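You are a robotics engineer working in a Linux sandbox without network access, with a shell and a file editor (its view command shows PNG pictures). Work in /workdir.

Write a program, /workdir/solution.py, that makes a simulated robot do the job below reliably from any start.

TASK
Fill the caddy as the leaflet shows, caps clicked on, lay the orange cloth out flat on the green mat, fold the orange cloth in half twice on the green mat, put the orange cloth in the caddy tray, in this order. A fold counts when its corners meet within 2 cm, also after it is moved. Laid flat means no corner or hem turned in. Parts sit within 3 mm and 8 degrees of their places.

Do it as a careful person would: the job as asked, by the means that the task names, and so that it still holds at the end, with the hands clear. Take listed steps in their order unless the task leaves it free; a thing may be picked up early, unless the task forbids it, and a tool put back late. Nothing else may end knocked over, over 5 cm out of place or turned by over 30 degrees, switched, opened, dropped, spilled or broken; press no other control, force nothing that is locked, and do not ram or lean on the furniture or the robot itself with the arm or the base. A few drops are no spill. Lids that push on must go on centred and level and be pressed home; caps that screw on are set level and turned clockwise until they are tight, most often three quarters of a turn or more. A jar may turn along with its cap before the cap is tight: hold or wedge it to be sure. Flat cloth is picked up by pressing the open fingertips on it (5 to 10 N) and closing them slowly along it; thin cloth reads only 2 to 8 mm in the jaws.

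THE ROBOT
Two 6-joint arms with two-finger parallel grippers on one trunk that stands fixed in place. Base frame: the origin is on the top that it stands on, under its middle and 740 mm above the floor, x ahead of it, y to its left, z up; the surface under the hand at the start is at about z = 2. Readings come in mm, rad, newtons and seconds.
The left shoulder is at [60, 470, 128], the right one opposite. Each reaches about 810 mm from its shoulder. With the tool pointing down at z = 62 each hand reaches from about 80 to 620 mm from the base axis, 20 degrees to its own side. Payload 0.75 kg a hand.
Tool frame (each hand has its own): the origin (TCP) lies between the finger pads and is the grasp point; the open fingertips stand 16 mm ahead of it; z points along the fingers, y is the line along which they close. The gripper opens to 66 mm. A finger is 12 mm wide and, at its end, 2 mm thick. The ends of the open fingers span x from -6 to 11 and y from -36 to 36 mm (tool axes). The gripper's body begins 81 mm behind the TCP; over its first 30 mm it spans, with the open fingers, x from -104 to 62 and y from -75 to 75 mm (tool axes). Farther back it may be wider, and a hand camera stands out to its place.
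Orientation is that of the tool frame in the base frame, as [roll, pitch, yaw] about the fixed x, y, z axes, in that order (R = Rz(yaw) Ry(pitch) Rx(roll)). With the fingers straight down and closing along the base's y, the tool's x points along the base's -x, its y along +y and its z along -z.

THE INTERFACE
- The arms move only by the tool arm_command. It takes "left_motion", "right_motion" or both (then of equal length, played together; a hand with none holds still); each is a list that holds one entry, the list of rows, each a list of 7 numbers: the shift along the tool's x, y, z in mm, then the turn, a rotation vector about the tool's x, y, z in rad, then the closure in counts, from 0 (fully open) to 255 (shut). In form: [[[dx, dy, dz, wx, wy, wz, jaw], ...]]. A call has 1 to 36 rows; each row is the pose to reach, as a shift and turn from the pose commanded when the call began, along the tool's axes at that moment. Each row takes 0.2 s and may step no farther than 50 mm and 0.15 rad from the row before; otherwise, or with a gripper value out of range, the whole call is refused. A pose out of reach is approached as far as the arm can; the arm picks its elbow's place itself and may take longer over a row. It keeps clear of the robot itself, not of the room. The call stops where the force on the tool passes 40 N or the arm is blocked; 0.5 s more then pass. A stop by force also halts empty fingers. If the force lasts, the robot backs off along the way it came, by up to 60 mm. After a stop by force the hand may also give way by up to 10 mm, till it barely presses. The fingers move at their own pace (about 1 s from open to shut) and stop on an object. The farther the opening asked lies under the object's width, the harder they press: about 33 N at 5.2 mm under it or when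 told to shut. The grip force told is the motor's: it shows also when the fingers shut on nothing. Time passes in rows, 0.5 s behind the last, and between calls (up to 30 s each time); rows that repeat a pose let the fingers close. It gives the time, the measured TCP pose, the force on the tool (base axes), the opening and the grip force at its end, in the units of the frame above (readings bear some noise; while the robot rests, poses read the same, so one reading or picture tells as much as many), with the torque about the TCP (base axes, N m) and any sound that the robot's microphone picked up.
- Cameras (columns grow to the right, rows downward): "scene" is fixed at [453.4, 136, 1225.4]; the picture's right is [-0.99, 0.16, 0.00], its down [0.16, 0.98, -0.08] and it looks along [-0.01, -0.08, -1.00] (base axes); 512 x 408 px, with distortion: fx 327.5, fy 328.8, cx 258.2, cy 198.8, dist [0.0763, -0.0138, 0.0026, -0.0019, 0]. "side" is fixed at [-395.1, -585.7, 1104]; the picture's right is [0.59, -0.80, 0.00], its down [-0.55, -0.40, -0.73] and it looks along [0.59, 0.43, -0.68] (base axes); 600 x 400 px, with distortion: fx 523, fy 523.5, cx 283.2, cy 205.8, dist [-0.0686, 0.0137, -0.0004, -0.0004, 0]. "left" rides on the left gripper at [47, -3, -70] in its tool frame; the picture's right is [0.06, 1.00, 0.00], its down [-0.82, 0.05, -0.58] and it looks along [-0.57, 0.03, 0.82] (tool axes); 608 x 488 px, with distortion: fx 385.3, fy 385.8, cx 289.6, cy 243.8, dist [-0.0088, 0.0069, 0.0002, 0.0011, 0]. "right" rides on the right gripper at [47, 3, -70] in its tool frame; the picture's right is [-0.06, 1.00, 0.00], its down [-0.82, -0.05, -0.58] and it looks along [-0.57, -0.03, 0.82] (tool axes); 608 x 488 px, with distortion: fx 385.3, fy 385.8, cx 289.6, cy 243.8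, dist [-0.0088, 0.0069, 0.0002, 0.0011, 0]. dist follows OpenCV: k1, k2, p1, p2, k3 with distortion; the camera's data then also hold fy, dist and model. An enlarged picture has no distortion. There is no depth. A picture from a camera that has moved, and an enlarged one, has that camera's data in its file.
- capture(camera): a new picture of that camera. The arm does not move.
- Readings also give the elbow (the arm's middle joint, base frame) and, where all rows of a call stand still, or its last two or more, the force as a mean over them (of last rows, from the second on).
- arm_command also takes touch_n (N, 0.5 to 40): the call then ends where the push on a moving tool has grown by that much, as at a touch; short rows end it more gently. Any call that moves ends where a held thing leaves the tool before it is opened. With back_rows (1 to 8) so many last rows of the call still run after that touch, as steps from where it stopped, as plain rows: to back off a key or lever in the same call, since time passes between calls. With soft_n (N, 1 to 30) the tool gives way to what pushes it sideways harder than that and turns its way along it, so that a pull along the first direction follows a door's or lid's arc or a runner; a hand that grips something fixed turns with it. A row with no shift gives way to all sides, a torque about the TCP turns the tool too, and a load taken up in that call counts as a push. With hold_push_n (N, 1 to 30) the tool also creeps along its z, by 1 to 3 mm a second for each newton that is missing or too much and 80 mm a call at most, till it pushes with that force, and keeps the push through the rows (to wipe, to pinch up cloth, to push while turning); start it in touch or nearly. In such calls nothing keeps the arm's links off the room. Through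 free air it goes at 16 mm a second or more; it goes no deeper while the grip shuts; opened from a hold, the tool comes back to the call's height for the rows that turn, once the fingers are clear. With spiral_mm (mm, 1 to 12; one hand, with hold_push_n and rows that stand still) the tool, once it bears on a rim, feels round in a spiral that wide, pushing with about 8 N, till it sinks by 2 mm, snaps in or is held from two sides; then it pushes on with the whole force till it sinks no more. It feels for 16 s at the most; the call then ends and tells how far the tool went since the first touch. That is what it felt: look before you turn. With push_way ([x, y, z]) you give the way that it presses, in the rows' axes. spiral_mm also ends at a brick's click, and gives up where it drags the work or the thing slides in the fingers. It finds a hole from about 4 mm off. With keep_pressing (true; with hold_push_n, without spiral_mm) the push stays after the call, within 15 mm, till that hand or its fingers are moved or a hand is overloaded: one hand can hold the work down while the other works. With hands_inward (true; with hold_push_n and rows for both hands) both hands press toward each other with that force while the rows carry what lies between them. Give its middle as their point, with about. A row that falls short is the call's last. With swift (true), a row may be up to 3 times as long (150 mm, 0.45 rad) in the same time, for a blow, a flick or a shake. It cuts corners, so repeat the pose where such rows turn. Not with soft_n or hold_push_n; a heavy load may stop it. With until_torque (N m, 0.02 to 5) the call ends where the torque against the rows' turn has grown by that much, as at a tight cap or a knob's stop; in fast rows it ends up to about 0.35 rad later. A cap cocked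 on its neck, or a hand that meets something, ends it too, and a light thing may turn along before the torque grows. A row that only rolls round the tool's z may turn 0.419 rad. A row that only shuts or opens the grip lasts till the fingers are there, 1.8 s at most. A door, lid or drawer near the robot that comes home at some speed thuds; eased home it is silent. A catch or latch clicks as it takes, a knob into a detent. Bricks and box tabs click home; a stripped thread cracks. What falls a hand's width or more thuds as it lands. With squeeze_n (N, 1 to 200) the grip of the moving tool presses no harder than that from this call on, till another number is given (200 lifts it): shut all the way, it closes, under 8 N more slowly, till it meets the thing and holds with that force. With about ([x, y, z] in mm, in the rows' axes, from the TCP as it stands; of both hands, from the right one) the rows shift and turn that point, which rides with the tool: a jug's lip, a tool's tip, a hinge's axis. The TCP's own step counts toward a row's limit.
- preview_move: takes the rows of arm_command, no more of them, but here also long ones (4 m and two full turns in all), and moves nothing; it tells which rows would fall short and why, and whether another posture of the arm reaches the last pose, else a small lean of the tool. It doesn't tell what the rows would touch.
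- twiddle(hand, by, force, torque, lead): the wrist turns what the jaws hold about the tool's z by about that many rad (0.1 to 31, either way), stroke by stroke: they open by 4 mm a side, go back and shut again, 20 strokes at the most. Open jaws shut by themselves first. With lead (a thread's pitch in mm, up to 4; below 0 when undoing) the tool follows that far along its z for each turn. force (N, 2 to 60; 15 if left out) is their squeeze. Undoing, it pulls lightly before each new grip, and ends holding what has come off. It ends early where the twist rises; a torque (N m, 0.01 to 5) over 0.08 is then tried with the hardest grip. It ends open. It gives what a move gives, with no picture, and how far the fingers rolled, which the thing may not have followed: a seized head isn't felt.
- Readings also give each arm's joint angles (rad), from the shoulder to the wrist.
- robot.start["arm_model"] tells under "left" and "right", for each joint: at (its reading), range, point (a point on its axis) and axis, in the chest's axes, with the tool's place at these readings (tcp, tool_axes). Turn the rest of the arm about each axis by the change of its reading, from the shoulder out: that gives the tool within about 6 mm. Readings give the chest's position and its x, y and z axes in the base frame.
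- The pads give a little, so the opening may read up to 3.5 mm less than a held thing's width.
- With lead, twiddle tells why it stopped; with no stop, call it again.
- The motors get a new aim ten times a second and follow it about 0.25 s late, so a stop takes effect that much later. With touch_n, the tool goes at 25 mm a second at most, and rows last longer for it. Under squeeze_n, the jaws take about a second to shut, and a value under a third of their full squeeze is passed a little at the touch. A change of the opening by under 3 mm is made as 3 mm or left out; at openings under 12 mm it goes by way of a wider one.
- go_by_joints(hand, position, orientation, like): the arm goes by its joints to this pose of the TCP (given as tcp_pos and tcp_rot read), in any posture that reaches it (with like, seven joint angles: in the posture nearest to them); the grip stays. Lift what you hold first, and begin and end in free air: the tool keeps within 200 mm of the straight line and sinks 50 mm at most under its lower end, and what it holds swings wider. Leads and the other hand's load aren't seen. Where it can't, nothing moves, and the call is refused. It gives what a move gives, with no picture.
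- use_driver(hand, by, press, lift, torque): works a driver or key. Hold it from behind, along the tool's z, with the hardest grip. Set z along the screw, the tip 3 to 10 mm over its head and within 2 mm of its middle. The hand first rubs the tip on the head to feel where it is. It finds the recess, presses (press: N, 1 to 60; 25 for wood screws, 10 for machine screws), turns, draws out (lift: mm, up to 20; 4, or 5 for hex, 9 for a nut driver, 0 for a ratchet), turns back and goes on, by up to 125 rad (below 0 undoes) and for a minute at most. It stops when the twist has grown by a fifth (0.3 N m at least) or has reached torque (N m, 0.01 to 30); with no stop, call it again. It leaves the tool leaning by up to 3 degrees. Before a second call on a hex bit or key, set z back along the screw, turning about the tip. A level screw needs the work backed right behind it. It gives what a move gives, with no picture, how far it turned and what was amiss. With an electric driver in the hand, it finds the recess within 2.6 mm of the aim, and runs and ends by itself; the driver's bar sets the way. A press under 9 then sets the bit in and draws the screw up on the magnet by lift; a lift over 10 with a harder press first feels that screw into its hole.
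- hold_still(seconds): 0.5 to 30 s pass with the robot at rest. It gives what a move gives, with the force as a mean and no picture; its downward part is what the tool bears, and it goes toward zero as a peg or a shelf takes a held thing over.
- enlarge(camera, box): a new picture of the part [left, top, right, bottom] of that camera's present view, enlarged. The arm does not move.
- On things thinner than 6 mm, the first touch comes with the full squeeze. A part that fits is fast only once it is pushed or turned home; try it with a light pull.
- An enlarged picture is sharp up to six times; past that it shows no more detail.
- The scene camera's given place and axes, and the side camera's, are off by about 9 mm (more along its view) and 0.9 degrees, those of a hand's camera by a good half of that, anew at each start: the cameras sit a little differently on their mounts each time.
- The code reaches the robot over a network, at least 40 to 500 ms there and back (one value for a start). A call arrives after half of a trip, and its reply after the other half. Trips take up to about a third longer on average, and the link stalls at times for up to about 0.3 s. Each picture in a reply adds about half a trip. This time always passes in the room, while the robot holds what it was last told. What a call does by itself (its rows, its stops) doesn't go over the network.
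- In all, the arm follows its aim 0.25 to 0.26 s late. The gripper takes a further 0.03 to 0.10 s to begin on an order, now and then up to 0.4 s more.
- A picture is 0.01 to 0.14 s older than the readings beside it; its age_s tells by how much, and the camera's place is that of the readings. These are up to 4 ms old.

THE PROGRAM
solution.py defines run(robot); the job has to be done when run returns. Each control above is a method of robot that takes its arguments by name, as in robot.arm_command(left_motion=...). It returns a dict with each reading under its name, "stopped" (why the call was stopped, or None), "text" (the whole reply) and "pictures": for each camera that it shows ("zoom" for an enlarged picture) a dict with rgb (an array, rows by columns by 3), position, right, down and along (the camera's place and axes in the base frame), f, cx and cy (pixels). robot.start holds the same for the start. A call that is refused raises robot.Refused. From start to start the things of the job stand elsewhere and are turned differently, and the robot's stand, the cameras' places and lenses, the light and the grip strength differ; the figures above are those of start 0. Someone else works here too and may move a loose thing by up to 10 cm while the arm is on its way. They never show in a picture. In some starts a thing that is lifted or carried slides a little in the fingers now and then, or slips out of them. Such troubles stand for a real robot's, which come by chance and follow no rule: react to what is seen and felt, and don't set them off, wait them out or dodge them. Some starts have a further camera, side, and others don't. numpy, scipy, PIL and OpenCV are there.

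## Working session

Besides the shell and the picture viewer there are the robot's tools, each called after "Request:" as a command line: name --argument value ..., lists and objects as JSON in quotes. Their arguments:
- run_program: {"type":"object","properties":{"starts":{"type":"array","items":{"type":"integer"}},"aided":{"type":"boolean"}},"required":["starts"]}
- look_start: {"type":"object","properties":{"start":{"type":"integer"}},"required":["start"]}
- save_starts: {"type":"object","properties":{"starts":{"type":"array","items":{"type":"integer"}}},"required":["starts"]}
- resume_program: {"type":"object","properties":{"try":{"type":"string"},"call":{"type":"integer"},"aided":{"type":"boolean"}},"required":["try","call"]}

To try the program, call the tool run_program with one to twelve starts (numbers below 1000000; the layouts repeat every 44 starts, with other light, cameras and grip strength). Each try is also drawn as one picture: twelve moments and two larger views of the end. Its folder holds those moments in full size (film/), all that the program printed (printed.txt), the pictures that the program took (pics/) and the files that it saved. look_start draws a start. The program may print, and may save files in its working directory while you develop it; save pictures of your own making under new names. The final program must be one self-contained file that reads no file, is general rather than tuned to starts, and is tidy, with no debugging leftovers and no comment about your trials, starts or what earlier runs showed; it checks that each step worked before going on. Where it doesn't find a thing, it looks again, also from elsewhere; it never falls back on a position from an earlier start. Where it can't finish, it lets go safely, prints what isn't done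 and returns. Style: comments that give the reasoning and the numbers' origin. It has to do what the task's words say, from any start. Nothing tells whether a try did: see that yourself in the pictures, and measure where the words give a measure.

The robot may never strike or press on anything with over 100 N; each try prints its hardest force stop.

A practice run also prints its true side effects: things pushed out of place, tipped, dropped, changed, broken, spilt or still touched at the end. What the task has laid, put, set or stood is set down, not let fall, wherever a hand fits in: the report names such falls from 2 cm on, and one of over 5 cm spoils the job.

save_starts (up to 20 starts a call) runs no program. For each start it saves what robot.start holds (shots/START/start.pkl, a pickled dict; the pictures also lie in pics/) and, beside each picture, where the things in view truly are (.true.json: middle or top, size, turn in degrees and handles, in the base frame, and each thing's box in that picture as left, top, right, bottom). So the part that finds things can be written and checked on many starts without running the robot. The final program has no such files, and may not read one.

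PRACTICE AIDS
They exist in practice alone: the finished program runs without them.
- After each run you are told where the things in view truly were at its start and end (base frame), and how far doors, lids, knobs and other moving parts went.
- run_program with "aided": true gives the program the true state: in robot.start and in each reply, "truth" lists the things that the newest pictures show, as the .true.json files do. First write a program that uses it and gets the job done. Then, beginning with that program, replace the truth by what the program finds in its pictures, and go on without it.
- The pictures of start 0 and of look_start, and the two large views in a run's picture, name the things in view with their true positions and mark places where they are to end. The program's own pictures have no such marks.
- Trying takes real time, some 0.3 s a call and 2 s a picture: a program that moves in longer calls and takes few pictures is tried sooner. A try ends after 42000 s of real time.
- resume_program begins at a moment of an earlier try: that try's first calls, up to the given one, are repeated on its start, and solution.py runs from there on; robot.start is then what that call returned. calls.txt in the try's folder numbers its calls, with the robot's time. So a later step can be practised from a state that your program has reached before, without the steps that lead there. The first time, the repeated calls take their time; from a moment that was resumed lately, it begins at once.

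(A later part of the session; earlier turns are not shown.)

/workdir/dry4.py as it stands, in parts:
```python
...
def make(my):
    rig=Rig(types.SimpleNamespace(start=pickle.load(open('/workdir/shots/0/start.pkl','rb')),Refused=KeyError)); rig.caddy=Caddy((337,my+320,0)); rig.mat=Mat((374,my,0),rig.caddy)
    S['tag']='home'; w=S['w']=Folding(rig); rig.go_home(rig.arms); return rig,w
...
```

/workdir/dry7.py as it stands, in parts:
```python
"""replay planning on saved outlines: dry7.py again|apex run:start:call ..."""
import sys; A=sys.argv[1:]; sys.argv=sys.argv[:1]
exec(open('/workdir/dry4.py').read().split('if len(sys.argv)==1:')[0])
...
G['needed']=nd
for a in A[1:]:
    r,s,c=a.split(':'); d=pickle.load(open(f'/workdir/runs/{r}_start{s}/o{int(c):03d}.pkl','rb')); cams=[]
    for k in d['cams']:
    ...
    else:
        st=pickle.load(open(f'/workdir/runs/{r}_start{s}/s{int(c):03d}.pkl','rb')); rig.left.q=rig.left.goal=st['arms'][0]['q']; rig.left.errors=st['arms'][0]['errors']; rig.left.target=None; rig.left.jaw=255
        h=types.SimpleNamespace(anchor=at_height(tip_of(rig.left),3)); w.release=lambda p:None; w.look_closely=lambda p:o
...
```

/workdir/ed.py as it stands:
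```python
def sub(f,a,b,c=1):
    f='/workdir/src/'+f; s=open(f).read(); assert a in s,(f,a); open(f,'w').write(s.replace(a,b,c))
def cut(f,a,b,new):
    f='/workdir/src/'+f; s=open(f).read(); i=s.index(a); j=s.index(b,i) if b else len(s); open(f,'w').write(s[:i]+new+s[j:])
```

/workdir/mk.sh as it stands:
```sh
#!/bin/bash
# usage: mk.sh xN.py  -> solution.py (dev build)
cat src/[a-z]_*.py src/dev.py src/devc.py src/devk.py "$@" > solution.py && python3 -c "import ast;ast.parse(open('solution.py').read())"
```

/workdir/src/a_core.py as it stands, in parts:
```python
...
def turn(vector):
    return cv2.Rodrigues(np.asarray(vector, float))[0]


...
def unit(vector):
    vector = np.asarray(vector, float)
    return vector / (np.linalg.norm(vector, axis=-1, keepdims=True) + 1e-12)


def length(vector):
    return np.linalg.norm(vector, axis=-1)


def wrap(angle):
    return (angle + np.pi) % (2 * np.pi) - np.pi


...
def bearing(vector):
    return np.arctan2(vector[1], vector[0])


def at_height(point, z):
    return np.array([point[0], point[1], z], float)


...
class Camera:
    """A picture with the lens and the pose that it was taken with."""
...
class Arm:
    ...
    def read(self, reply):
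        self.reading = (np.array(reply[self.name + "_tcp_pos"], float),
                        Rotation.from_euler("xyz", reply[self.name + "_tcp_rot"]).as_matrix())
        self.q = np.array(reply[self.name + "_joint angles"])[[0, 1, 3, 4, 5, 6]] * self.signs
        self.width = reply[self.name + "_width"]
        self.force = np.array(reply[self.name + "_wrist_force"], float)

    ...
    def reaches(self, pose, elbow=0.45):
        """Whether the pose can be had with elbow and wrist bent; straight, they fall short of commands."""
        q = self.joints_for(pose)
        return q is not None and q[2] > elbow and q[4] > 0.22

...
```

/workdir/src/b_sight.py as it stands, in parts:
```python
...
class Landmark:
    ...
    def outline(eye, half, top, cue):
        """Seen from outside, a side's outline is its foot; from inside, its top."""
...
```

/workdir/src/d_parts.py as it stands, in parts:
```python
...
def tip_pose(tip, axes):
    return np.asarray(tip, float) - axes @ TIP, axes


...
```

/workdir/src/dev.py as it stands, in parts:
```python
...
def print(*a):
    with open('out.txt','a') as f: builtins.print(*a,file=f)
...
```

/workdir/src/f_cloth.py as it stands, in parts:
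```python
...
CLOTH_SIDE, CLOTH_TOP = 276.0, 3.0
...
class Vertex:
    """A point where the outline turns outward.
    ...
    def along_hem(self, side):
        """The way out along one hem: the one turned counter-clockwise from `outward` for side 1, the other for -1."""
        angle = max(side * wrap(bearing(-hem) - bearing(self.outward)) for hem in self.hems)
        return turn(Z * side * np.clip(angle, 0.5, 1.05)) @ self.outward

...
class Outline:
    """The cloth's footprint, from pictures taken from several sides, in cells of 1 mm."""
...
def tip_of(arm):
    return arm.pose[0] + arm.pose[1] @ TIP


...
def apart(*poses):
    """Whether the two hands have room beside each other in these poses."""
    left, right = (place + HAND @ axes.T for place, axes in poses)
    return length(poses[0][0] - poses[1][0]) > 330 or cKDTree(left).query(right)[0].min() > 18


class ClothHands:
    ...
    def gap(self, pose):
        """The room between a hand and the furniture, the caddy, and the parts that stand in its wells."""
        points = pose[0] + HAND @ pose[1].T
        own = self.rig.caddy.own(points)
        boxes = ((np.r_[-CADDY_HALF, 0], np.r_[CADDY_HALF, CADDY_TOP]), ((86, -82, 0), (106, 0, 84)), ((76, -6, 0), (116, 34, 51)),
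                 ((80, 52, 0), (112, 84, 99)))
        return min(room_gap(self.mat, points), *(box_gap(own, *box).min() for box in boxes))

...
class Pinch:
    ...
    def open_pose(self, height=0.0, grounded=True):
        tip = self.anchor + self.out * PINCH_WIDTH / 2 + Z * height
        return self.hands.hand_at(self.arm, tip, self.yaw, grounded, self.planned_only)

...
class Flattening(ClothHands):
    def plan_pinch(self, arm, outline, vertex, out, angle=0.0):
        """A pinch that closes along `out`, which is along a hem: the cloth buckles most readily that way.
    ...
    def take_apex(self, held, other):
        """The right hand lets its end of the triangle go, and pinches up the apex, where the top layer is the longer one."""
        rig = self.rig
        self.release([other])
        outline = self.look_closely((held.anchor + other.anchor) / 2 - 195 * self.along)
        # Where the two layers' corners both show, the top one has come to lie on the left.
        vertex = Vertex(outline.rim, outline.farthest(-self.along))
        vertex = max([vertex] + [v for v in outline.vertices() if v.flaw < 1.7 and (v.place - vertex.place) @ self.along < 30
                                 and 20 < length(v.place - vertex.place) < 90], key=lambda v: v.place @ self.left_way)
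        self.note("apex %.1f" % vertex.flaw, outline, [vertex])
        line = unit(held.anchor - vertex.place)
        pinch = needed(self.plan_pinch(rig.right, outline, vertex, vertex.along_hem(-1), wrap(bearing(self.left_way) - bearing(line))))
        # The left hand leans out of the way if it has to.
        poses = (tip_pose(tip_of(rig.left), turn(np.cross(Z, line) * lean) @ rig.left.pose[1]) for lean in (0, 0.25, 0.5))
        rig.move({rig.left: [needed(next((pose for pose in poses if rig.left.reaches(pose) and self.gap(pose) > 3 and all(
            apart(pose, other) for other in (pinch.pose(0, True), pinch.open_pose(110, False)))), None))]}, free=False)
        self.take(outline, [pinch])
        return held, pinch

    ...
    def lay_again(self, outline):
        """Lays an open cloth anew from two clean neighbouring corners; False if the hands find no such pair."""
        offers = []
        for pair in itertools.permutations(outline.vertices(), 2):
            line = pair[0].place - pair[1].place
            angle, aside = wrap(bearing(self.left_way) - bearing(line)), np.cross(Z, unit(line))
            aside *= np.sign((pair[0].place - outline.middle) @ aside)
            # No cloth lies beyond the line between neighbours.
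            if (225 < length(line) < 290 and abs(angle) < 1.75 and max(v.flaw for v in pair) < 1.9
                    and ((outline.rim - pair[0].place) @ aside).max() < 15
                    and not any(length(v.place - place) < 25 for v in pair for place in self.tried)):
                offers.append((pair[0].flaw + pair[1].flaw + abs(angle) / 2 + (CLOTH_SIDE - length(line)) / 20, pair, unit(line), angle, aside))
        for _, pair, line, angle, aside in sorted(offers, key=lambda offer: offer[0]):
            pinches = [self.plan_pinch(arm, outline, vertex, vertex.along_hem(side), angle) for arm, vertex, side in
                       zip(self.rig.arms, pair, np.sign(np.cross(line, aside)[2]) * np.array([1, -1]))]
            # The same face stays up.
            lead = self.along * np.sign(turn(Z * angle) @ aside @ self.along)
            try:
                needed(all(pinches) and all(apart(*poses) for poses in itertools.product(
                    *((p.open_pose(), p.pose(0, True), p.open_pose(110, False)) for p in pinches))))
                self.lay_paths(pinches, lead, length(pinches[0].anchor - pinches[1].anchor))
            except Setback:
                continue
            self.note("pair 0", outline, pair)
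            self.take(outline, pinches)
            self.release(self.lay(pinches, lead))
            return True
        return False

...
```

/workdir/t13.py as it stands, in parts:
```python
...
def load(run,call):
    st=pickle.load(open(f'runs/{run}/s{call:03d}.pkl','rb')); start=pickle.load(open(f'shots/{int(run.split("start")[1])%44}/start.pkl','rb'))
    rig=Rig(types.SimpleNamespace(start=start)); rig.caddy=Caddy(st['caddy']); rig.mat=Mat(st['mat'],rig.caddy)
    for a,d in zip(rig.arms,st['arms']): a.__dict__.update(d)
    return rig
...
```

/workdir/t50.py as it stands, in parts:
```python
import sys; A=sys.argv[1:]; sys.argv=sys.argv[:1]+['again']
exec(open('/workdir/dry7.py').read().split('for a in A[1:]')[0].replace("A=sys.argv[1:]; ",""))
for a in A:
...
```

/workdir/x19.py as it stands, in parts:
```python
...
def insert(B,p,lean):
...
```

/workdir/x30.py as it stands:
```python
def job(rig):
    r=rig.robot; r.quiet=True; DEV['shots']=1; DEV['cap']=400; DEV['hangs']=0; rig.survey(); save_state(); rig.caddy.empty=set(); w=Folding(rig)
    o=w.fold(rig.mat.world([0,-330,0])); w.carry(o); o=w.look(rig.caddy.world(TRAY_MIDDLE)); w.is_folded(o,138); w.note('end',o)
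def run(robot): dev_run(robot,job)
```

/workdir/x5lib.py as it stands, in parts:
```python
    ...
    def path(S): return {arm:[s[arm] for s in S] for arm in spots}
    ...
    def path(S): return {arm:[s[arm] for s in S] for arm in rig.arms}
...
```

```bash
cd /workdir; grep -n "HAND_BODY" -A4 src/d_parts.py src/b_sight.py | head -30; cat > t51.py <<'E'
import sys; A=sys.argv[1:]; sys.argv=sys.argv[:1]+['again']
exec(open('/workdir/dry7.py').read().split('for a in A[1:]')[0].replace("A=sys.argv[1:]; ",""))
for a in A:
    r,s,c=a.split(':'); d=pickle.load(open(f'/workdir/runs/{r}_start{s}/o{int(c):03d}.pkl','rb')); cams=[]
    for k in d['cams']:
        m=Camera.__new__(Camera); m.fingers=np.zeros((488,608),bool); m.__dict__.update(k); cams.append(m)
    o=Outline(cams,d['around']); rig,w=make(round(d['mat'][1]/50+.8)*50-40); print(a,d['C'][:,:2].round().astype(int).tolist())
    st=pickle.load(open(f'/workdir/runs/{r}_start{s}/s{int(c):03d}.pkl','rb')); rig.left.q=rig.left.goal=st['arms'][0]['q']; rig.left.errors=st['arms'][0]['errors']
    vertex=Vertex(o.rim,d['marks'][0][0]); line=unit(at_height(tip_of(rig.left),3)-vertex.place); print(tip_of(rig.left),vertex.place,rig.left.pose[1][:,2])
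    for side in (-1,1):
      pinch=w.plan_pinch(rig.right,o,vertex,vertex.along_hem(side),wrap(bearing(w.left_way)-bearing(line)))
      for lean in (0,.25,.5):
        pose=tip_pose(tip_of(rig.left), turn(np.cross(Z, line) * lean) @ rig.left.pose[1])
        print(side,lean,pinch and pinch.anchor,rig.left.reaches(pose),round(w.gap(pose)),pinch and [apart(pose,x) for x in (pinch.pose(0,True),pinch.open_pose(110,False))])
E
python3 t51.py 055:38:67 055:38:229 | head -40
```

```text
src/d_parts.py:267:HAND_BODY = np.vstack([box_points((-35, -75, -111), (35, 75, -81), 13), box_points((-104, -35, -135), (-35, 35, -81), 13),
src/d_parts.py-268-                       box_points((-40, -40, -200), (40, 40, -111), 30),
src/d_parts.py-269-                       [(x, y, z) for x, z in ((38, -76), (47, -70), (56, -64), (64, -58), (72, -77), (62, -111))
src/d_parts.py-270-                        for y in range(-22, 23, 11)]])
src/d_parts.py-271-LINE_OF_SIGHT = np.linspace((47, 0, -70), (20, 0, -5), 7)
055:38:67 [[269, -92], [516, -170], [341, -148], [444, 19]]
[421.2  22.4  21.7] [272.1 -86.5   3. ] [ 0. -0. -1.]
-1 0 [ 312.8 -104.8    3. ] True 28 [np.False_, np.True_]
-1 0.25 [ 312.8 -104.8    3. ] True 11 [np.False_, np.True_]
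-1 0.5 [ 312.8 -104.8    3. ] True -3 [np.True_, np.True_]
1 0 [304.1 -59.6   3. ] True 28 [np.False_, np.True_]
1 0.25 [304.1 -59.6   3. ] True 11 [np.False_, np.True_]
1 0.5 [304.1 -59.6   3. ] True -3 [np.True_, np.True_]
055:38:229 [[436, -304], [321, -123], [443, 34], [325, -128]]
[423.1   5.7  20.9] [313.4 -85.    3. ] [ 0.1 -0.1 -1. ]
-1 0 [ 331.9 -118.8    3. ] True 23 [np.False_, np.True_]
-1 0.25 [ 331.9 -118.8    3. ] True 8 [np.False_, np.False_]
-1 0.5 [ 331.9 -118.8    3. ] True -4 [np.True_, np.True_]
1 0 [349.5 -73.8   3. ] True 23 [np.False_, np.False_]
1 0.25 [349.5 -73.8   3. ] True 8 [np.False_, np.True_]
1 0.5 [349.5 -73.8   3. ] True -4 [np.False_, np.True_]
```

```bash
cd /workdir; cp src/f_cloth.py f_cloth_v8.py; cat > /tmp/e.py <<'E'
import sys; sys.path.insert(0,'/workdir')
from ed import *
sub('f_cloth.py','''        poses = (tip_pose(tip_of(rig.left), turn(np.cross(Z, line) * lean) @ rig.left.pose[1]) for lean in (0, 0.25, 0.5))
''','''        poses = (tip_pose(tip_of(rig.left) + rise * Z, turn(np.cross(Z, line) * lean) @ rig.left.pose[1])
                 for rise in (0, 20, 40) for lean in (0, 0.25, 0.4, 0.55))
''')
cut('f_cloth.py','''            if (225 < length(line) < 290 and abs(angle) < 1.75''','''            # The same face stays up.''','''            if (225 < length(line) < 290 and abs(angle) < 2.0 and max(v.flaw for v in pair) < 2.3 and sum(v.flaw for v in pair) < 3.3
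                    and ((outline.rim - pair[0].place) @ aside).max() < 20
                    and not any(length(v.place - place) < 25 for v in pair for place in self.tried)):
                cost = pair[0].flaw + pair[1].flaw + abs(angle) / 2 + (CLOTH_SIDE - length(line)) / 20
                # A pinch along the hem between the hands tends to roll the side hem under, so it is the second choice.
                for hems in itertools.product((1, -1), repeat=2):
                    offers.append((cost + hems.count(-1), pair, np.sign(np.cross(line, aside)[2]) * np.array([1, -1]) * hems, angle, aside))
        for _, pair, sides, angle, aside in sorted(offers, key=lambda offer: offer[0]):
            pinches = [self.plan_pinch(arm, outline, vertex, vertex.along_hem(side), angle)
                       for arm, vertex, side in zip(self.rig.arms, pair, sides)]
''')
E
python3 /tmp/e.py; ./mk.sh x30.py; python3 dry7.py again 055:14:77 055:14:133 055:14:242 055:22:95 051:38:95 053:2:83 053:26:95 2>&1 | head -60; V=1 python3 dry7.py apex 055:38:67 055:38:229 2>&1 | head -50
```

```text
055:14:77
    pair 0 c3:3/1.7 c2:5/0.3
    shut [('l', [342.0, 83.0], 'lean 0.00', 'q5 0.8'), ('r', [300.0, -143.0], 'lean 0.00', 'q5 0.9')]
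  -> True 0.7s
055:14:133
  -> False 0.1s
055:14:242
  -> False 0.2s
055:22:95
    pair 0 c0:4/1.6 c1:4/0.5
    shut [('l', [188.0, -163.0], 'lean 0.55', 'q5 -1.1'), ('r', [388.0, -97.0], 'lean 0.00', 'q5 0.4')]
  -> True 0.9s
051:38:95
  -> False 0.1s
053:2:83
  -> False 0.0s
053:26:95
    pair 0 c3:3/0.5 c0:6/1.9
    shut [('l', [193.0, 55.0], 'lean 0.00', 'q5 -1.3'), ('r', [203.0, -156.0], 'lean 0.00', 'q5 -1.6')]
  -> True 1.0s
055:38:67
    apex 0.4 c0:5/0.4
    shut [('l', [421.0, 22.0], 'lean 0.40', 'q5 0.2'), ('r', [298.0, -94.0], 'lean 0.00', 'q5 0.0')]
055:38:229
    apex 3.9 c3:26/3.9
  WARN apex 3.9 left [426.   9.  56.] elbow 0.86 pitch 1.24 step 0.11 gap 4
    shut [('l', [423.0, 6.0], 'lean 0.44', 'q5 0.7'), ('r', [333.0, -150.0], 'lean 0.00', 'q5 -0.0')]
```

```bash
cd /workdir; cat src/e_caddy.py | head -230
```

```text
# ---------------------------------------------------------------------------
# Filling the caddy.  The left hand does it all: the leaflet stands in the right one's way.
# ---------------------------------------------------------------------------

LEANS = np.r_[np.arange(0, 0.8, 0.05), np.arange(0.8, 1.07, 0.025)]
# A part that had to be taken with more lean than this is stood down and taken anew from above.
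MOST_LEAN = 0.42
# Free spots for that, in the mat's axes: near enough for upright fingers, far enough for leaning ones.
STAGES = [(60, 160), (100, 160), (20, 160), (100, 100), (20, 100), (60, 40), (170, 300), (170, 380)]
# Views of the table as (point in the mat's axes, spin); the first two cover where the parts stand.
TABLE_VIEWS = [((200, 440), 0), ((220, 170), 0), ((240, 300), 0.5), ((130, 60), -0.4), ((60, 470), 0.4),
               ((0, 200), 0), ((0, -60), 0)]
# The wells leave 0.6 mm of play.  If a part doesn't sink in where it is seen to fit, it is tried
# this far off, first along the camera's line of sight, where the pictures tell least.
NUDGES = [(0, 0), (0, 0), (0.9, 0), (-0.9, 0), (0, 0.9), (0, -0.9), (1.7, 0), (-1.7, 0)]


class Way:
    """Poses from the cruising height down to a hold, and the least room that they leave."""

    def __init__(self, poses, heading, lean, gap):
        self.poses, self.heading, self.lean, self.gap = poses, heading, lean, gap


class CaddyWork:
    def __init__(self, rig):
        self.rig, self.arm, self.parts = rig, rig.left, make_parts()
        # The part in the fingers, its foot and axis in the tool's axes, and the lean it was taken with.
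        self.load = self.hold = self.lean = None

    def note(self, *a):
        pass

    # Planning.

    def gap(self, poses, width, skip, load=None):
        """The least room that the hand, and the points of its load, have at these poses."""
        fingers = finger_points(width)
        own = np.vstack([HAND_BODY, fingers, LINE_OF_SIGHT] + ([] if load is None else [load]))
        points = np.array([place + own @ axes.T for place, axes in poses])
        hand = points[:, :len(HAND_BODY) + len(fingers)].reshape(-1, 3)
        every = points.reshape(-1, 3)
        gaps = [room_gap(self.rig.mat, every), 4 + points[:, :len(HAND_BODY), 2].min(),
                4 + box_gap(self.rig.caddy.own(hand), np.r_[-CADDY_HALF, 0], np.r_[CADDY_HALF, CADDY_TOP]).min()]
        return min(gaps + [part_gap(part, every) for part in self.parts if part.foot is not None and part not in skip])

    def way_in(self, pose, heading, lean, part, foot, upright):
        """The best of a few ways down to this pose."""
        load, best = (part.skin((foot, Z)) - pose[0]) @ pose[1], None
        # Far out, the hand has to come up as it draws back, or the wrist would straighten.
        for slant, easing in [(0, 0)] if upright or lean == 0 else [(0.8, 0), (0.4, 0), (0.8, 0.5), (0.4, 0.5), (0, 0)]:
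            back = (CRUISE - foot[2]) * (Z - slant * np.tan(lean) * level(heading))
            poses = [tip_pose(pose[0] + pose[1] @ TIP + share * back,
                              turn(np.cross(Z, level(heading)) * easing * lean * share) @ pose[1])
                     for share in np.linspace(1, 0, 7)]
            if all(self.arm.reaches(poses[k], elbow) for k, elbow in ((0, 0.5), (2, 0.42), (4, 0.36), (5, 0.36))):
                way = Way(poses, heading, lean, self.gap(poses, part.opening, [part, part.on] if upright else [part], load))
                best = way if best is None or way.gap > best.gap else best
                if best.gap > 6:
                    break
        return best

    def best_way(self, part, foot, leans, upright=False):
        """The way to hold a part at `foot` that leaves room, leans little and strains the arm least."""
        own, best = self.arm.heading(foot), (-np.inf, None)
        for lean in leans:
            if best[0] > 10 - 20 * lean:
                break
            for aside in np.arange(-7, 8) * np.pi / 8 if lean < 0.25 else np.arange(-5, 6) * 0.2:
                heading = own + aside
                pose = self.held_pose(foot, heading, lean) if self.load else grip_pose(part, foot, heading, lean)
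                q = pose and self.arm.joints_for(pose)
                if q is None or q[2] < 0.36 or q[4] < 0.25 or np.abs(q[[3, 5]]).max() > 2.7:
                    continue
                way = self.way_in(pose, heading, lean, part, foot, upright)
                if way and way.gap > 0:
                    worth = (min(way.gap, 10) + 3 * min(way.gap - 4, 0) - 20 * lean - 0.8 * abs(aside)
                             - 30 * max(0.7 - q[2], 0))
                    best = max(best, (worth, way), key=lambda entry: entry[0])
        return best[1]

    def held_pose(self, foot, heading, lean):
        """The tool's pose that stands the load upright on `foot`."""
        axes = tool_axes(heading, lean)
        tilt = np.cross(axes @ self.hold[1], Z)
        axes = turn(unit(tilt) * np.arccos(np.clip(Z @ axes @ self.hold[1], -1, 1))) @ axes
        return foot - axes @ self.hold[0], axes

    def load_pose(self, pose=None):
        place, axes = pose or self.arm.pose
        return place + axes @ self.hold[0], axes @ self.hold[1]

    def travel(self, pose, jaw=None):
        """Swings to a pose at the cruising height or above; by way of home, if that leaves more room."""
        rig, arm = self.rig, self.arm
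        poses = [arm.truly(q) for q in np.linspace(arm.q, rig.rows_for(arm, [pose])[0], 9)]
        load = self.load.skin(self.hold) if self.load else None
        room = [self.gap(some, FULL_WIDTH, [self.load], load) for some in (poses[1:-1], poses[::8])]
        if room[0] < min(6, room[1] - 2):
            rig.swing({arm: rig.home(arm)})
        rig.swing({arm: pose}, jaws=None if jaw is None else {arm: jaw})

    # Looking.

    def cover(self, camera, skip=(), pose=None):
        """Labels with -1 on the fingers, their load and the parts whose places are known."""
        cover = finger_cover(camera, pose or self.arm.pose, self.arm.width)
        for part in self.parts:
            if part is self.load:
                part.draw(cover, camera, False, self.load_pose(pose))
            elif part.foot is not None and part not in skip:
                part.draw(cover, camera, False)
        return cover

    def table_spots(self):
        """Every 2 mm of the table and the mat in front of the left arm on which a part can stand."""
        own = np.stack(np.meshgrid(np.arange(-200, 368, 2.0), np.arange(-240, 585, 2.0), [0.0]), -1).reshape(-1, 3)
        own[:, 2] = MAT_TOP * np.all(np.abs(own[:, :2]) < MAT_HALF, 1)
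        spots = self.rig.mat.world(own[(own[:, 0] < 165) | (own[:, 1] > -20)])
        return spots[np.any(np.abs(self.rig.caddy.own(spots)[:, :2]) > CADDY_HALF + 5, 1)]

    def overlook(self, point, spin=0.0, distance=430.0):
        rig, arm = self.rig, self.arm
        views = (rig.view_of(arm, point, 0, lean, spin, distance, 0.25) for lean in np.arange(0, 1.01, 0.1))
        view = next((view for view in views if arm.reaches(view, 0.6)), None)
        if view:
            self.travel(view)
        return rig.look(arm)

    def find_parts(self):
        """Finds all the parts that are still to be put in, since any of them may have been moved."""
        wanted = [part for part in self.parts if not part.done and part is not self.load]
        views, spots = [], self.table_spots()
        for part in wanted:
            part.foot = None
        for point, spin in TABLE_VIEWS:
            camera = self.overlook(self.rig.mat.world([*point, 20]), spin)
            views.append((camera, self.cover(camera)))
            # The big, many-coloured ones go first, so that their bits aren't taken for small ones.
            for part in sorted(wanted, key=lambda part: (part.on is not None, -part.radius)) * (len(views) > 1):
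                if part.foot is None:
                    part.foot = find_standing(part, views, spots)
                    for camera, cover in views * (part.foot is not None):
                        part.draw(cover, camera, False)
            if all(part.foot is not None for part in wanted):
                break
        self.note("found", None)

    def spot(self, part, camera, reach):
        """Refines where a standing part is; False if the picture doesn't show it there."""
        behind = [other for other in self.parts if other.foot is not None and
                  length(other.middle - camera.position) >= length(part.middle - camera.position)]
        fit = PartFit(camera, part, (part.foot, Z), np.diag([reach, reach, 1, 0, 0, 0]), self.cover(camera, behind), reach)
        self.note("spot", part, fit, camera)
        if fit.good:
            part.foot = fit.pose[0]
        return fit.good

    def check_load(self, camera):
        """Measures how the load sits in the fingers: where it was, or else where it has slid to."""
        place, axes = self.arm.pose
        # A black part has no edge against the black fingers, and a cap's outline hardly tells its tilt.
        cover = finger_cover(camera, (place, axes), self.arm.width - 3) * (self.load.profile[0, 2] == BLACK)
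        fits, tilt = [], 0.01 if self.load.on else 0.1
        for shifts, tilts, reach in (([1, 0.5, 1], [0.01, 0.01, 0], 2), ([4, 1, 4], [0.01, tilt, 0], 6)):
            spread = np.zeros((6, 6))
            spread[:3, :3], spread[3:, 3:] = axes * shifts, axes * tilts
            fits.append(PartFit(camera, self.load, self.load_pose(), spread, cover, reach))
        fit = fits[1] if fits[1].share > fits[0].share + 0.12 else fits[0]
        self.note("load", self.load, fit, camera, fits)
        if fit.share < 0.3 or self.arm.width < self.load.radius:
            raise Setback("the %s is not seen in the fingers" % self.load.name)
        self.hold = ((fit.pose[0] - place) @ axes, fit.pose[1] @ axes)

    def check_upright(self):
        if length(self.hold[1] - Z @ tool_axes(0, self.lean)) > 0.1:
            raise Setback("the %s has tipped in the fingers" % self.load.name)

    def track_caddy(self, camera, guess):
        """Moves the caddy, and what it holds, to where the picture shows it; False if not near the guess."""
        caddy = Caddy(guess.place)
        caddy.empty = self.rig.caddy.empty
        seen = Sighting(camera, [caddy], 0.06, 15, self.cover(camera) < 0)
        if seen.good:
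            # The camera's pose is known, so whatever it seems to be off by is the caddy's doing.
            carry = camera.axes @ seen.camera.axes.T
            middle = camera.position + carry @ (at_height(seen.places, CADDY_TOP) - seen.camera.position)
            self.shift_caddy(np.r_[middle[:2], seen.places[2] + turn_of(carry)[2]])
        return seen.good

    def look_for_caddy(self):
        """Finds the caddy anew, wherever it has been pushed; returns the picture that shows it."""
        for spin in (0, 0.6, -0.6):
            camera = self.overlook(self.rig.caddy.world([90, 0, 20]), spin, 430)
            if self.track_caddy(camera, self.rig.caddy):
                return camera
            found = find_caddy(camera)
            if found and self.track_caddy(camera, found):
                return camera
        raise Trouble("the caddy was not found again")

    def shift_caddy(self, place):
        caddy = self.rig.caddy
        for part in self.parts:
            if part.done:
                part.foot = caddy.world(caddy.own(part.foot), place)
        caddy.place = place

    # Handling.

    def pick(self, part):
        """Takes a standing part and lifts it."""
        rig, arm = self.rig, self.arm
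        # At the arm's full stretch the fingertips may stop a little short of the part's middle.
        for short in (0, 3, 6):
            planned = part.foot - short * level(arm.heading(part.foot))
            way = self.best_way(part, planned, LEANS)
            if way:
                break
        else:
            raise Trouble("the hand cannot get at the " + part.name)
        self.note("pick", part, way)
        self.travel(way.poses[0], jaw_for(part.opening))
        # The first look is from as far up the way as shows the whole part.
        k = next((k for k in (3, 4) if arm.lens.placed(*arm.eye(way.poses[k])).sees(part.skin((part.foot, Z)), 8).all()), 5)
        rig.move({arm: way.poses[1:k + 1]})
        for _ in range(4):
            if not self.spot(part, rig.picture(arm), 4) or length(part.foot - planned) > 14:
```

```bash
cd /workdir; cat src/e_caddy.py | tail -n +231; cat x20.py; sed -n 1,40p src/a_core.py
```

```text
                rig.move({arm: way.poses[k::-1]})
                part.foot = None
                raise Setback("the %s is not where it was" % part.name)
            part.foot[2] = planned[2] + np.clip(part.foot[2] - planned[2], -1.5, 1.5)
            for share in np.linspace(1, 0, 7):
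                shift = part.foot - planned - (1 - share) * level(way.heading) * ((part.foot - planned) @ level(way.heading))
                poses = [(place + shift, axes) for place, axes in way.poses]
                if all(arm.reaches(pose, 0.33) for pose in poses):
                    break
            if k == 6 and length(arm.pose[0] - poses[6][0]) < 2:
                break
            rig.move({arm: poses[min(k + 1, 5):6] + [raised(poses[6], 2)]}, speed=100)
            rig.move({arm: poses[6:]}, free=False)
            k = 6
        place, axes = arm.pose
        self.hold, self.lean = ((part.foot - place) @ axes * [1, 0, 1], Z @ axes), way.lean
        rig.stay({arm: SHUT})
        # The pads give, so a held thing reads up to 3.5 mm too narrow.
        if not -4.5 < arm.width - 2 * part.radius + 1 * (part.on is None) < 2:
            rig.stay({arm: jaw_for(part.opening)})
            rig.move({arm: poses[5::-1]})
            part.foot = None
            raise Setback("the fingers missed the " + part.name)
        self.load, part.foot = part, None
        rig.move({arm: [raised(poses[6], 4)] + poses[5::-1]}, speed=130)
        self.check_load(rig.picture(arm))

    def let_go(self, way):
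        """Opens the fingers, leaves the load where it stands and draws back along the way."""
        rig, arm, part = self.rig, self.arm, self.load
        part.foot, self.load = self.load_pose()[0], None
        rig.stay({arm: jaw_for(part.opening - 4)})
        aside = (arm.pose[0] - way.poses[6][0]) * [1, 1, 0]
        arm.target = None
        rig.move({arm: [(place + aside, axes) for place, axes in way.poses[4::-2]]}, speed=130, free=False)
        if not arm.aim_known:
            rig.fix_aim(arm)

    def stage(self):
        """Stands the load down where upright fingers can take it."""
        rig, arm, part = self.rig, self.arm, self.load
        spots = []
        for own in STAGES:
            foot = rig.mat.world([*own, MAT_TOP * (own[1] < MAT_HALF[1])])
            way = self.best_way(part, foot, [self.lean])
            if way:
                room = self.gap([grip_pose(part, foot, arm.heading(foot), 0)], part.opening, [])
                spots.append((min(way.gap, room, 6), foot, way))
                if spots[-1][0] == 6:
                    break
        if not spots:
            raise Trouble("there is no free spot to stand the %s on" % part.name)
        _, foot, way = max(spots, key=lambda spot: spot[0])
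        self.travel(way.poses[0])
        rig.move({arm: way.poses[1:6]}, speed=130)
        self.check_load(rig.picture(arm))
        end = self.held_pose(foot, way.heading, way.lean)
        rig.move({arm: [raised(end, 6)]}, speed=60)
        rig.move({arm: [raised(end, -2.5)]}, speed=30, free=False)
        self.let_go(way)
        part.foot[2] = foot[2]

    def seat_of(self, part):
        """Where the part's foot is to end, and how far above that it first meets the well or its holder."""
        if part.well:
            return at_height(self.rig.caddy.well(part.well), CADDY_FLOOR), CADDY_TOP - CADDY_FLOOR
        return part.on.foot + part.seat * Z, part.depth

    def sight_seat(self, part, way):
        """Looks past the load at its well or holder from close by, so that the arm's errors cancel."""
        rig, arm = self.rig, self.arm
        seat, depth = self.seat_of(part)
        marks = (part.on.around(np.array([[0.5], [0.75]]) * part.on.height, part.on.radius, np.arange(0, 6.2, 0.4))[0].reshape(-1, 3)
                 if part.on else round_edge(seat + depth * Z, part.radius + 3, BRIGHTER)[:, :3])
        top, best = seat + (max(depth, part.on.height - part.seat if part.on else 0) + 12) * Z, (-np.inf, way.poses[0])
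        for offset in itertools.product((-20, 0, 20), (-48, -32, -16, 0, 16, 32, 48), (0, 20, 50)):
            pose = self.held_pose(top + turn(Z * way.heading) @ offset, way.heading, way.lean)
            camera = arm.lens.placed(*arm.eye(pose))
            clear = sample(self.cover(camera, [part.on], pose), camera.project(marks), 0) == 0
            worth = (camera.sees(marks, 8) & clear).mean() - length(offset) / 200
            if worth > best[0] and arm.reaches(pose) and self.gap([pose], arm.width, [], part.skin(self.hold)) > 6:
                best = (worth, pose)
        pose = best[1]
        rig.move({arm: [(at_height(pose[0], max(pose[0][2], arm.pose[0][2])), pose[1]), pose]}, speed=130)
        camera = rig.picture(arm)
        self.check_load(camera)
        self.check_upright()
        if part.on:
            return self.spot(part.on, camera, 3)
        well = find_well(camera, rig.caddy.well(part.well), WELLS[part.well][2], self.cover(camera))
        self.note("well", part, well, camera)
        if well is not None:
            self.shift_caddy(rig.caddy.place + well - rig.caddy.well(part.well))
        return well is not None

    def enter(self, part, way):
        """Lowers the load till it has sunk into its well or onto its holder; False if it never does."""
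        rig, arm = self.rig, self.arm
        seat, depth = self.seat_of(part)
        # The first approach can be 5 mm off, so it stays above the spray's nozzle.
        hover = 3.5 + (max(part.on.height - part.seat - depth, 0) if part.on else 0)
        over = self.held_pose(seat + (depth + hover + 20) * Z, way.heading, way.lean)
        height = max(over[0][2], arm.pose[0][2])
        rig.move({arm: [(at_height(arm.pose[0], height), over[1]), (at_height(over[0], height), over[1]), over]}, speed=120)
        bias, gains = np.zeros(3), itertools.chain([0.8, 0.8, 0.5], itertools.repeat(0.35))
        for along, across in NUDGES:
            mouth = seat + depth * Z + along * level(way.heading) + across * level(way.heading + np.pi / 2)
            for within in np.arange(0.4, 1, 0.08):
                self.check_load(rig.ease_in(arm, self.held_pose(mouth + hover * Z - bias, way.heading, way.lean)))
                miss = self.load_pose()[0] - mouth - hover * Z
                self.note("hover", part, self.load_pose()[0] - mouth)
                self.check_upright()
                bias, ready, hover = bias + next(gains) * miss, length(miss[:2]) < within and hover < 5, 3.5
                if ready:
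                    break
            # The soft joints keep the push to some 10 N if the load lands on the rim.
            rig.ease_on(arm, np.clip(3.5 + miss[2], 0, 8) + 4.3)
            rig.picture(arm)
            self.note("peck", part, self.load_pose()[0] - mouth)
            if self.load_pose()[0][2] < mouth[2] - 2.3:
                return True
        return False

    def press_home(self, part):
        """Presses on the cap with the shut fingertips, till it is heard to snap on."""
        rig, arm = self.rig, self.arm
        top = part.foot + part.height * Z
        pose = tip_pose(top, tool_axes(arm.heading(top)))
        rig.move({arm: [(at_height(pose[0], arm.pose[0][2]), pose[1])]}, jaws={arm: SHUT})
        for force in (30, 36, 40, 40):
            rig.move({arm: [raised(pose, 20), raised(pose, 7)]}, speed=100)
            rig.settle([arm], 1.2, 2)
            way = arm.sinking_way()
            if force <= 30:
                reply = rig.stay({arm: SHUT}, rows=8, hold_push_n=force, push_way=(way @ arm.aim[1]).tolist())
            else:
                reply = rig.send({arm: [(raised(arm.reading, -min(deep, 7)), (arm.aim[0] + deep * way, arm.aim[1]))
                                        for deep in range(3, 48, 3)]}, touch_n=force)
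            self.note("press", part, force, reply, arm.pose[0] - pose[0])
            rig.move({arm: [raised(arm.pose, 20), tip_pose(at_height(top, CRUISE + 15), pose[1])]}, speed=130, free=False)
            rig.fix_aim(arm)
            if "snap" in " ".join(rig.heard):
                break
        rig.stay({arm: 0})

    def put_in(self, part):
        """Carries the load to its place in the caddy and leaves it there."""
        rig, arm = self.rig, self.arm
        rig.heard.clear()
        for _ in range(3):
            way = self.best_way(part, self.seat_of(part)[0], [self.lean], upright=True)
            if way is None:
                raise Setback("there is no room for the hand at the %s's place" % part.name)
            self.note("put", part, way)
            self.travel(way.poses[0])
            if self.sight_seat(part, way):
                break
            rig.rise([arm], way.poses[0][0][2])
            self.look_for_caddy()
        else:
            raise Setback("the %s's place is not seen" % part.name)
        if not self.enter(part, way):
            raise Setback("the %s does not go into its place" % part.name)
        seat = self.seat_of(part)[0]
        rig.ease_on(arm, max(1, self.load_pose()[0][2] - seat[2] + 2.5))
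        self.note("in", part, self.load_pose()[0] - seat)
        self.let_go(way)
        part.foot, part.done = seat, True
        rig.caddy.empty.discard(part.well)
        if part.on and "snap" not in " ".join(rig.heard):
            self.press_home(part)
        clicked = part.on and "snap" in " ".join(rig.heard)
        if self.spot(part, rig.picture(arm), 4) or self.spot(part, self.look_for_caddy(), 4):
            # The caddy is light, and may have slid a little under the push.
            seat = self.seat_of(part)[0]
            moved, part.foot = part.foot - seat, seat
            self.shift_caddy(rig.caddy.place + moved * [1, 1, 0])
        elif not clicked:
            part.foot, part.done = None, False
            rig.caddy.empty |= {part.well} - {None}
            raise Setback("the %s is not seen in its place" % part.name)
        if part.on and not clicked:
            print("The %s was not heard to click on." % part.name)

    def recover(self):
        """After a setback: gets the hand clear, and stands down whatever it still holds."""
        rig, arm = self.rig, self.arm
        rig.rise([arm], CRUISE + 60)
        rig.fix_aim(arm)
        if self.load and arm.width < self.load.radius:
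            self.load = None
        if self.load:
            self.stage()

    def fill(self):
        self.find_parts()
        for part in self.parts:
            for _ in range(7):
                try:
                    if part.foot is None:
                        self.find_parts()
                    if part.foot is None:
                        raise Trouble("the %s was not found" % part.name)
                    self.pick(part)
                    if self.lean > MOST_LEAN:
                        self.stage()
                        continue
                    self.put_in(part)
                    break
                except Setback as setback:
                    self.note("setback", part, setback)
                    self.recover()
            else:
                raise Trouble("the %s could not be put in" % part.name)
def job(rig):
    r=rig.robot; r.quiet=True; rig.survey(); save_state(); B=CaddyWork(rig)
    try:
        B.fill(); B.look_for_caddy(); print('END',rig.caddy.place,[(p.name[:3],(tpart(p)[0]-p.foot).round().tolist(),tpart(p)[1]) for p in B.parts])
    finally: pickle.dump(SHOTS,open('shots.pkl','wb')); save_state()
def run(robot): dev_run(robot,job)
import copy
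import itertools
import re

import cv2
import numpy as np
from scipy.ndimage import binary_fill_holes, distance_transform_edt, gaussian_filter1d, map_coordinates
from scipy.optimize import least_squares
from scipy.spatial import cKDTree
from scipy.spatial.transform import Rotation

# ---------------------------------------------------------------------------
# Geometry.  Lengths are mm and angles rad; a pose is (position, axes as columns).
# ---------------------------------------------------------------------------

X, Y, Z = np.eye(3)


class Trouble(Exception):
    """A step could not be done, and trying on would not help."""


class Setback(Trouble):
    """An attempt went wrong, and another may go better."""


def turn(vector):
    return cv2.Rodrigues(np.asarray(vector, float))[0]


def turn_of(axes):
    return Rotation.from_matrix(axes).as_rotvec()


def unit(vector):
    vector = np.asarray(vector, float)
    return vector / (np.linalg.norm(vector, axis=-1, keepdims=True) + 1e-12)


def length(vector):
```

```bash
cd /workdir; ls runs/055_start1; cat runs/055_start1/printed.txt | head -20; grep -h "setback" runs/03[2-5]_*/out.txt | cut -c1-150 | head -20; cat t41.py; grep -h "|box" runs/05*/out.txt | cut -c1-200 | head -50
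```

```text
calls.txt
film
film.png
log.pkl
o038.pkl
o049.pkl
o070.pkl
o095.pkl
o111.pkl
o126.pkl
o141.pkl
o165.pkl
o201.pkl
o224.pkl
out.txt
pics
printed.txt
s035.pkl
s038.pkl
s049.pkl
s070.pkl
s095.pkl
s111.pkl
s126.pkl
s141.pkl
s165.pkl
s201.pkl
s224.pkl
solution.py
#177 t=223.7 setback teal cap a move was stopped: out of reach
#250 t=330.9 setback black cap the black cap is not where it was
#258 t=342.6 setback black cap the black cap is not where it was
#266 t=354.2 setback black cap the black cap is not where it was
#279 t=373.1 setback black cap the black cap is not where it was
#203 t=261.1 setback purple cap the purple cap is not where it was
#111 t=183.7 setback putty pot the putty pot does not go into its place
#310 t=373.4 setback teal cap the left hand cannot reach [419. 350. 121.]
#359 t=456.4 setback purple cap a move was stopped: stopped in row 5 (left hand): the force on the tool passed its limit at 40 N (the readings are fro
#127 t=201.1 setback teal cap the left hand cannot reach [660. -16.  32.]
#271 t=346.4 setback brush the brush is not where it was
#281 t=358.9 setback brush the brush is not where it was
#291 t=371.0 setback brush the brush is not where it was
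#214 t=312.9 setback purple cap the purple cap is not seen in its place
#131 t=207.2 setback teal cap the teal cap is not where it was
#297 t=460.1 setback black cap the black cap is not seen in its place
from plan import *
ims=[];lab=[]
for a in sys.argv[1:]:
    r,s,c=a.split(':'); d=pickle.load(open(f'runs/{r}_start{s}/o{int(c):03d}.pkl','rb')); cams=cams_of(d); o=Outline(cams,d['around']); mid=(o.rim.max(0)+o.rim.min(0))/2
    for cam in cams[:2]:
        im,px=ortho(cam,mid,100,.5,8)
        for i,k in enumerate(d['C']): cv2.circle(im,px(k),3,(255,0,0),1); cv2.putText(im,str(i),px(k+[4,-4,0]),0,.4,(255,0,0),1)
        ims.append(im); lab.append(a)
mont(ims,'v/a.png',6,300,300,lab)
K #428 t=754 w=3057 |box [280. 145.] fill 0.958 hidden 27 | [1.7, 65.7] |[[217, -157, 4], [482, -154, 13], [495, -154, 3], [218, -160, 3]] 0.5 24.0
K #455 t=800 w=3363 |box [136. 137.] fill 0.986 hidden 0 | [65.9, 65.9] |[[497, -152, 4], [481, -156, 7], [487, -157, 3], [492, -160, 6]] 0.26 20.0
K #474 t=840 w=3579 |box [147. 139.] fill 0.947 hidden 0 | [65.9, 65.9] |[[283, 193, 13], [273, 201, 13], [273, 196, 5], [270, 208, 12]] 0.26 23.0
K #432 t=660 w=3139 |box [282. 147.] fill 0.961 hidden 35 | [1.8, 65.8] |[[210, -160, 3], [212, -158, 3], [487, -153, 3], [485, -151, 4]] 0.48 28.0
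K #453 t=694 w=3374 |box [141. 137.] fill 0.950 hidden 0 | [65.9, 65.8] |[[491, -148, 19], [489, -147, 18], [482, -155, 3], [481, -153, 4]] 0.25 20.0
K #472 t=730 w=3604 |box [147. 137.] fill 0.957 hidden 0 | [65.9, 65.8] |[[280, 204, 15], [279, 209, 13], [272, 203, 5], [275, 203, 6]] 0.26 21.0
K #210 t=362 w=1655 |box [283. 147.] fill 0.959 hidden 37 | [1.8, 66.0] |[[198, -158, 3], [476, -161, 3], [480, -157, 3], [203, -156, 3]] 0.51 27.0
K #230 t=399 w=1825 |box [138. 137.] fill 0.964 hidden 0 | [66.0, 65.7] |[[480, -165, 5], [475, -162, 3], [479, -157, 3], [464, -165, 17]] 0.26 21.0
K #248 t=436 w=1979 |box [149. 138.] fill 0.953 hidden 0 | [66.0, 65.7] |[[279, 196, 9], [279, 199, 6], [282, 198, 5], [268, 217, 19]] 0.26 22.0
K #153 t=239 w=1152 |box [280. 146.] fill 0.954 hidden 52 | [1.9, 65.8] |[[219, -159, 4], [497, -152, 6], [497, -153, 5], [218, -156, 3]] 0.5 25.0
K #172 t=272 w=1325 |box [136. 137.] fill 0.949 hidden 0 | [66.0, 66.0] |[[501, -150, 4], [492, -154, 4], [491, -155, 3], [498, -151, 5]] 0.25 24.0
K #189 t=305 w=1466 |box [150. 137.] fill 0.941 hidden 0 | [66.0, 66.0] |[[297, 206, 7], [295, 200, 7], [292, 200, 6], [294, 207, 8]] 0.26 29.0
K #150 t=253 w=1185 |box [281. 143.] fill 0.964 hidden 31 | [1.8, 65.8] |[[217, -153, 10], [491, -157, 3], [493, -155, 3], [214, -155, 4]] 0.49 18.0
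K #176 t=294 w=1401 |box [135. 137.] fill 0.979 hidden 0 | [65.9, 65.6] |[[494, -148, 3], [489, -157, 3], [491, -155, 3], [488, -159, 8]] 0.25 22.0
K #197 t=332 w=1602 |box [149. 137.] fill 0.932 hidden 0 | [65.9, 65.6] |[[297, 204, 6], [287, 202, 6], [287, 201, 5], [283, 217, 9]] 0.25 33.0
K #186 t=279 w=1248 |box [281. 146.] fill 0.950 hidden 46 | [1.9, 65.8] |[[204, -154, 6], [481, -161, 6], [482, -160, 3], [204, -150, 3]] 0.49 21.0
K #213 t=316 w=1438 |box [137. 139.] fill 0.969 hidden 0 | [65.5, 66.0] |[[490, -155, 4], [478, -162, 4], [478, -160, 3], [485, -149, 13]] 0.27 19.0
K #233 t=352 w=1595 |box [151. 142.] fill 0.930 hidden 0 | [65.8, 66.0] |[[280, 199, 7], [269, 202, 7], [269, 203, 5], [277, 213, 12]] 0.27 24.0
K #196 t=301 w=2380 |box [284. 146.] fill 0.961 hidden 65 | [1.9, 65.8] |[[493, -159, 9], [491, -149, 7], [215, -158, 4], [216, -154, 8]] 0.5 22.0
K #217 t=335 w=2721 |box [138. 141.] fill 0.959 hidden 0 | [65.5, 66.0] |[[487, -159, 7], [487, -151, 4], [495, -151, 6], [500, -145, 6]] 0.27 18.0
K #236 t=370 w=2972 |box [154. 136.] fill 0.943 hidden 0 | [66.0, 66.0] |[[279, 202, 11], [283, 204, 9], [285, 207, 10], [290, 206, 10]] 0.27 21.0
K #344 t=581 w=3850 |box [282. 146.] fill 0.955 hidden 25 | [2.2, 65.8] |[[218, -156, 10], [491, -155, 3], [495, -153, 3], [216, -157, 6]] 0.49 25.0
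K #369 t=622 w=4090 |box [137. 136.] fill 0.981 hidden 0 | [65.9, 65.8] |[[500, -152, 3], [489, -157, 3], [491, -155, 3], [499, -157, 5]] 0.26 20.0
K #387 t=659 w=4230 |box [148. 137.] fill 0.945 hidden 0 | [65.9, 65.8] |[[289, 194, 8], [279, 195, 6], [279, 194, 5], [279, 203, 11]] 0.26 22.0
K #153 t=233 w=1028 |box [281. 146.] fill 0.956 hidden 62 | [1.7, 66.0] |[[206, -154, 10], [480, -162, 4], [481, -163, 3], [203, -154, 9]] 0.51 25.0
K #174 t=266 w=1202 |box [137. 140.] fill 0.976 hidden 0 | [66.0, 65.9] |[[475, -167, 3], [480, -163, 4], [480, -163, 3], [474, -165, 8]] 0.27 19.0
K #193 t=301 w=1316 |box [150. 137.] fill 0.945 hidden 0 | [66.0, 65.9] |[[277, 205, 6], [284, 197, 6], [283, 197, 5], [279, 207, 10]] 0.26 23.0
K #212 t=333 w=1317 |box [287. 145.] fill 0.936 hidden 30 | [2.0, 65.9] |[[208, -149, 3], [478, -159, 8], [476, -157, 3], [202, -130, 3]] 0.48 23.0
K #236 t=371 w=1458 |box [144. 139.] fill 0.958 hidden 0 | [65.5, 65.9] |[[490, -160, 3], [473, -158, 4], [470, -158, 3], [483, -138, 12]] 0.27 24.0
K #255 t=407 w=1558 |box [159. 134.] fill 0.888 hidden 0 | [65.9, 65.9] |[[296, 150, 11], [286, 151, 10], [283, 153, 5], [310, 169, 12]] 0.25 27.0
K #160 t=267 w=1087 |box [281. 146.] fill 0.954 hidden 40 | [1.8, 66.0] |[[203, -154, 8], [476, -162, 5], [481, -160, 3], [203, -157, 3]] 0.49 23.0
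K #182 t=305 w=1261 |box [139. 137.] fill 0.941 hidden 0 | [66.0, 65.7] |[[487, -167, 3], [476, -165, 4], [480, -161, 3], [472, -171, 19]] 0.26 27.0
K #200 t=343 w=1361 |box [151. 138.] fill 0.926 hidden 6 | [66.0, 65.7] |[[278, 193, 5], [275, 196, 5], [278, 195, 5], [264, 213, 20]] 0.26 31.0
K #211 t=342 w=1296 |box [283. 147.] fill 0.954 hidden 22 | [1.8, 65.8] |[[218, -162, 4], [494, -156, 3], [493, -152, 3], [217, -162, 3]] 0.51 27.0
K #231 t=378 w=1428 |box [135. 140.] fill 0.970 hidden 0 | [65.9, 65.8] |[[497, -151, 5], [489, -156, 3], [487, -153, 3], [492, -161, 10]] 0.26 19.0
K #250 t=414 w=1536 |box [149. 134.] fill 0.955 hidden 0 | [65.4, 65.8] |[[300, 200, 8], [291, 198, 6], [291, 200, 5], [294, 202, 11]] 0.26 26.0
K #166 t=283 w=1150 |box [280. 146.] fill 0.954 hidden 41 | [1.6, 65.9] |[[218, -156, 4], [489, -154, 9], [493, -156, 3], [215, -158, 3]] 0.48 25.0
K #191 t=324 w=1331 |box [140. 138.] fill 0.931 hidden 0 | [65.9, 65.9] |[[501, -160, 3], [488, -159, 3], [492, -156, 3], [496, -163, 19]] 0.26 26.0
K #210 t=362 w=1436 |box [151. 132.] fill 0.947 hidden 0 | [65.9, 65.9] |[[285, 193, 7], [283, 197, 7], [285, 195, 5], [282, 199, 20]] 0.25 24.0
K #145 t=213 w=899 |box [282. 145.] fill 0.946 hidden 84 | [1.7, 65.7] |[[208, -158, 11], [478, -157, 9], [481, -157, 3], [204, -160, 3]] 0.49 25.0
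K #168 t=264 w=1018 |box [283. 146.] fill 0.961 hidden 31 | [1.6, 65.5] |[[488, -201, 3], [487, -199, 8], [216, -202, 4], [210, -203, 3]] 0.5 27.0
K #189 t=299 w=1187 |box [138. 143.] fill 0.967 hidden 0 | [65.8, 66.0] |[[486, -201, 3], [487, -202, 4], [494, -208, 5], [492, -212, 6]] 0.27 17.0
K #207 t=334 w=1310 |box [146. 134.] fill 0.956 hidden 0 | [65.7, 66.0] |[[290, 103, 5], [292, 104, 8], [292, 102, 10], [290, 105, 11]] 0.25 28.0
K #165 t=243 w=1793 |box [284. 144.] fill 0.960 hidden 57 | [1.7, 65.8] |[[220, -157, 7], [489, -157, 11], [498, -151, 3], [221, -157, 3]] 0.49 21.0
K #201 t=283 w=2266 |box [134. 138.] fill 0.914 hidden 0 | [65.6, 66.0] |[[483, -148, 8], [489, -154, 12], [497, -151, 3], [418, -127, 15]] 0.25 50.0
K #224 t=318 w=2540 |box [154. 139.] fill 0.909 hidden 3 | [66.0, 66.0] |[[287, 216, 10], [279, 214, 14], [278, 209, 5], [263, 278, 21]] 0.25 33.0
K #211 t=314 w=2282 |box [283. 144.] fill 0.959 hidden 83 | [1.8, 65.8] |[[487, -156, 5], [486, -150, 4], [215, -151, 5], [218, -151, 6]] 0.51 24.0
K #247 t=353 w=2618 |box [142. 139.] fill 0.947 hidden 0 | [66.0, 65.8] |[[493, -152, 3], [480, -152, 3], [486, -151, 21], [501, -152, 9]] 0.26 21.0
K #269 t=386 w=2848 |box [148. 133.] fill 0.945 hidden 0 | [65.8, 65.8] |[[273, 195, 7], [271, 202, 5], [270, 207, 22], [272, 194, 14]] 0.26 22.0
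K #165 t=287 w=1911 |box [280. 145.] fill 0.961 hidden 33 | [1.6, 65.6] |[[226, -157, 5], [498, -148, 5], [496, -153, 3], [221, -158, 3]] 0.5 23.0
```

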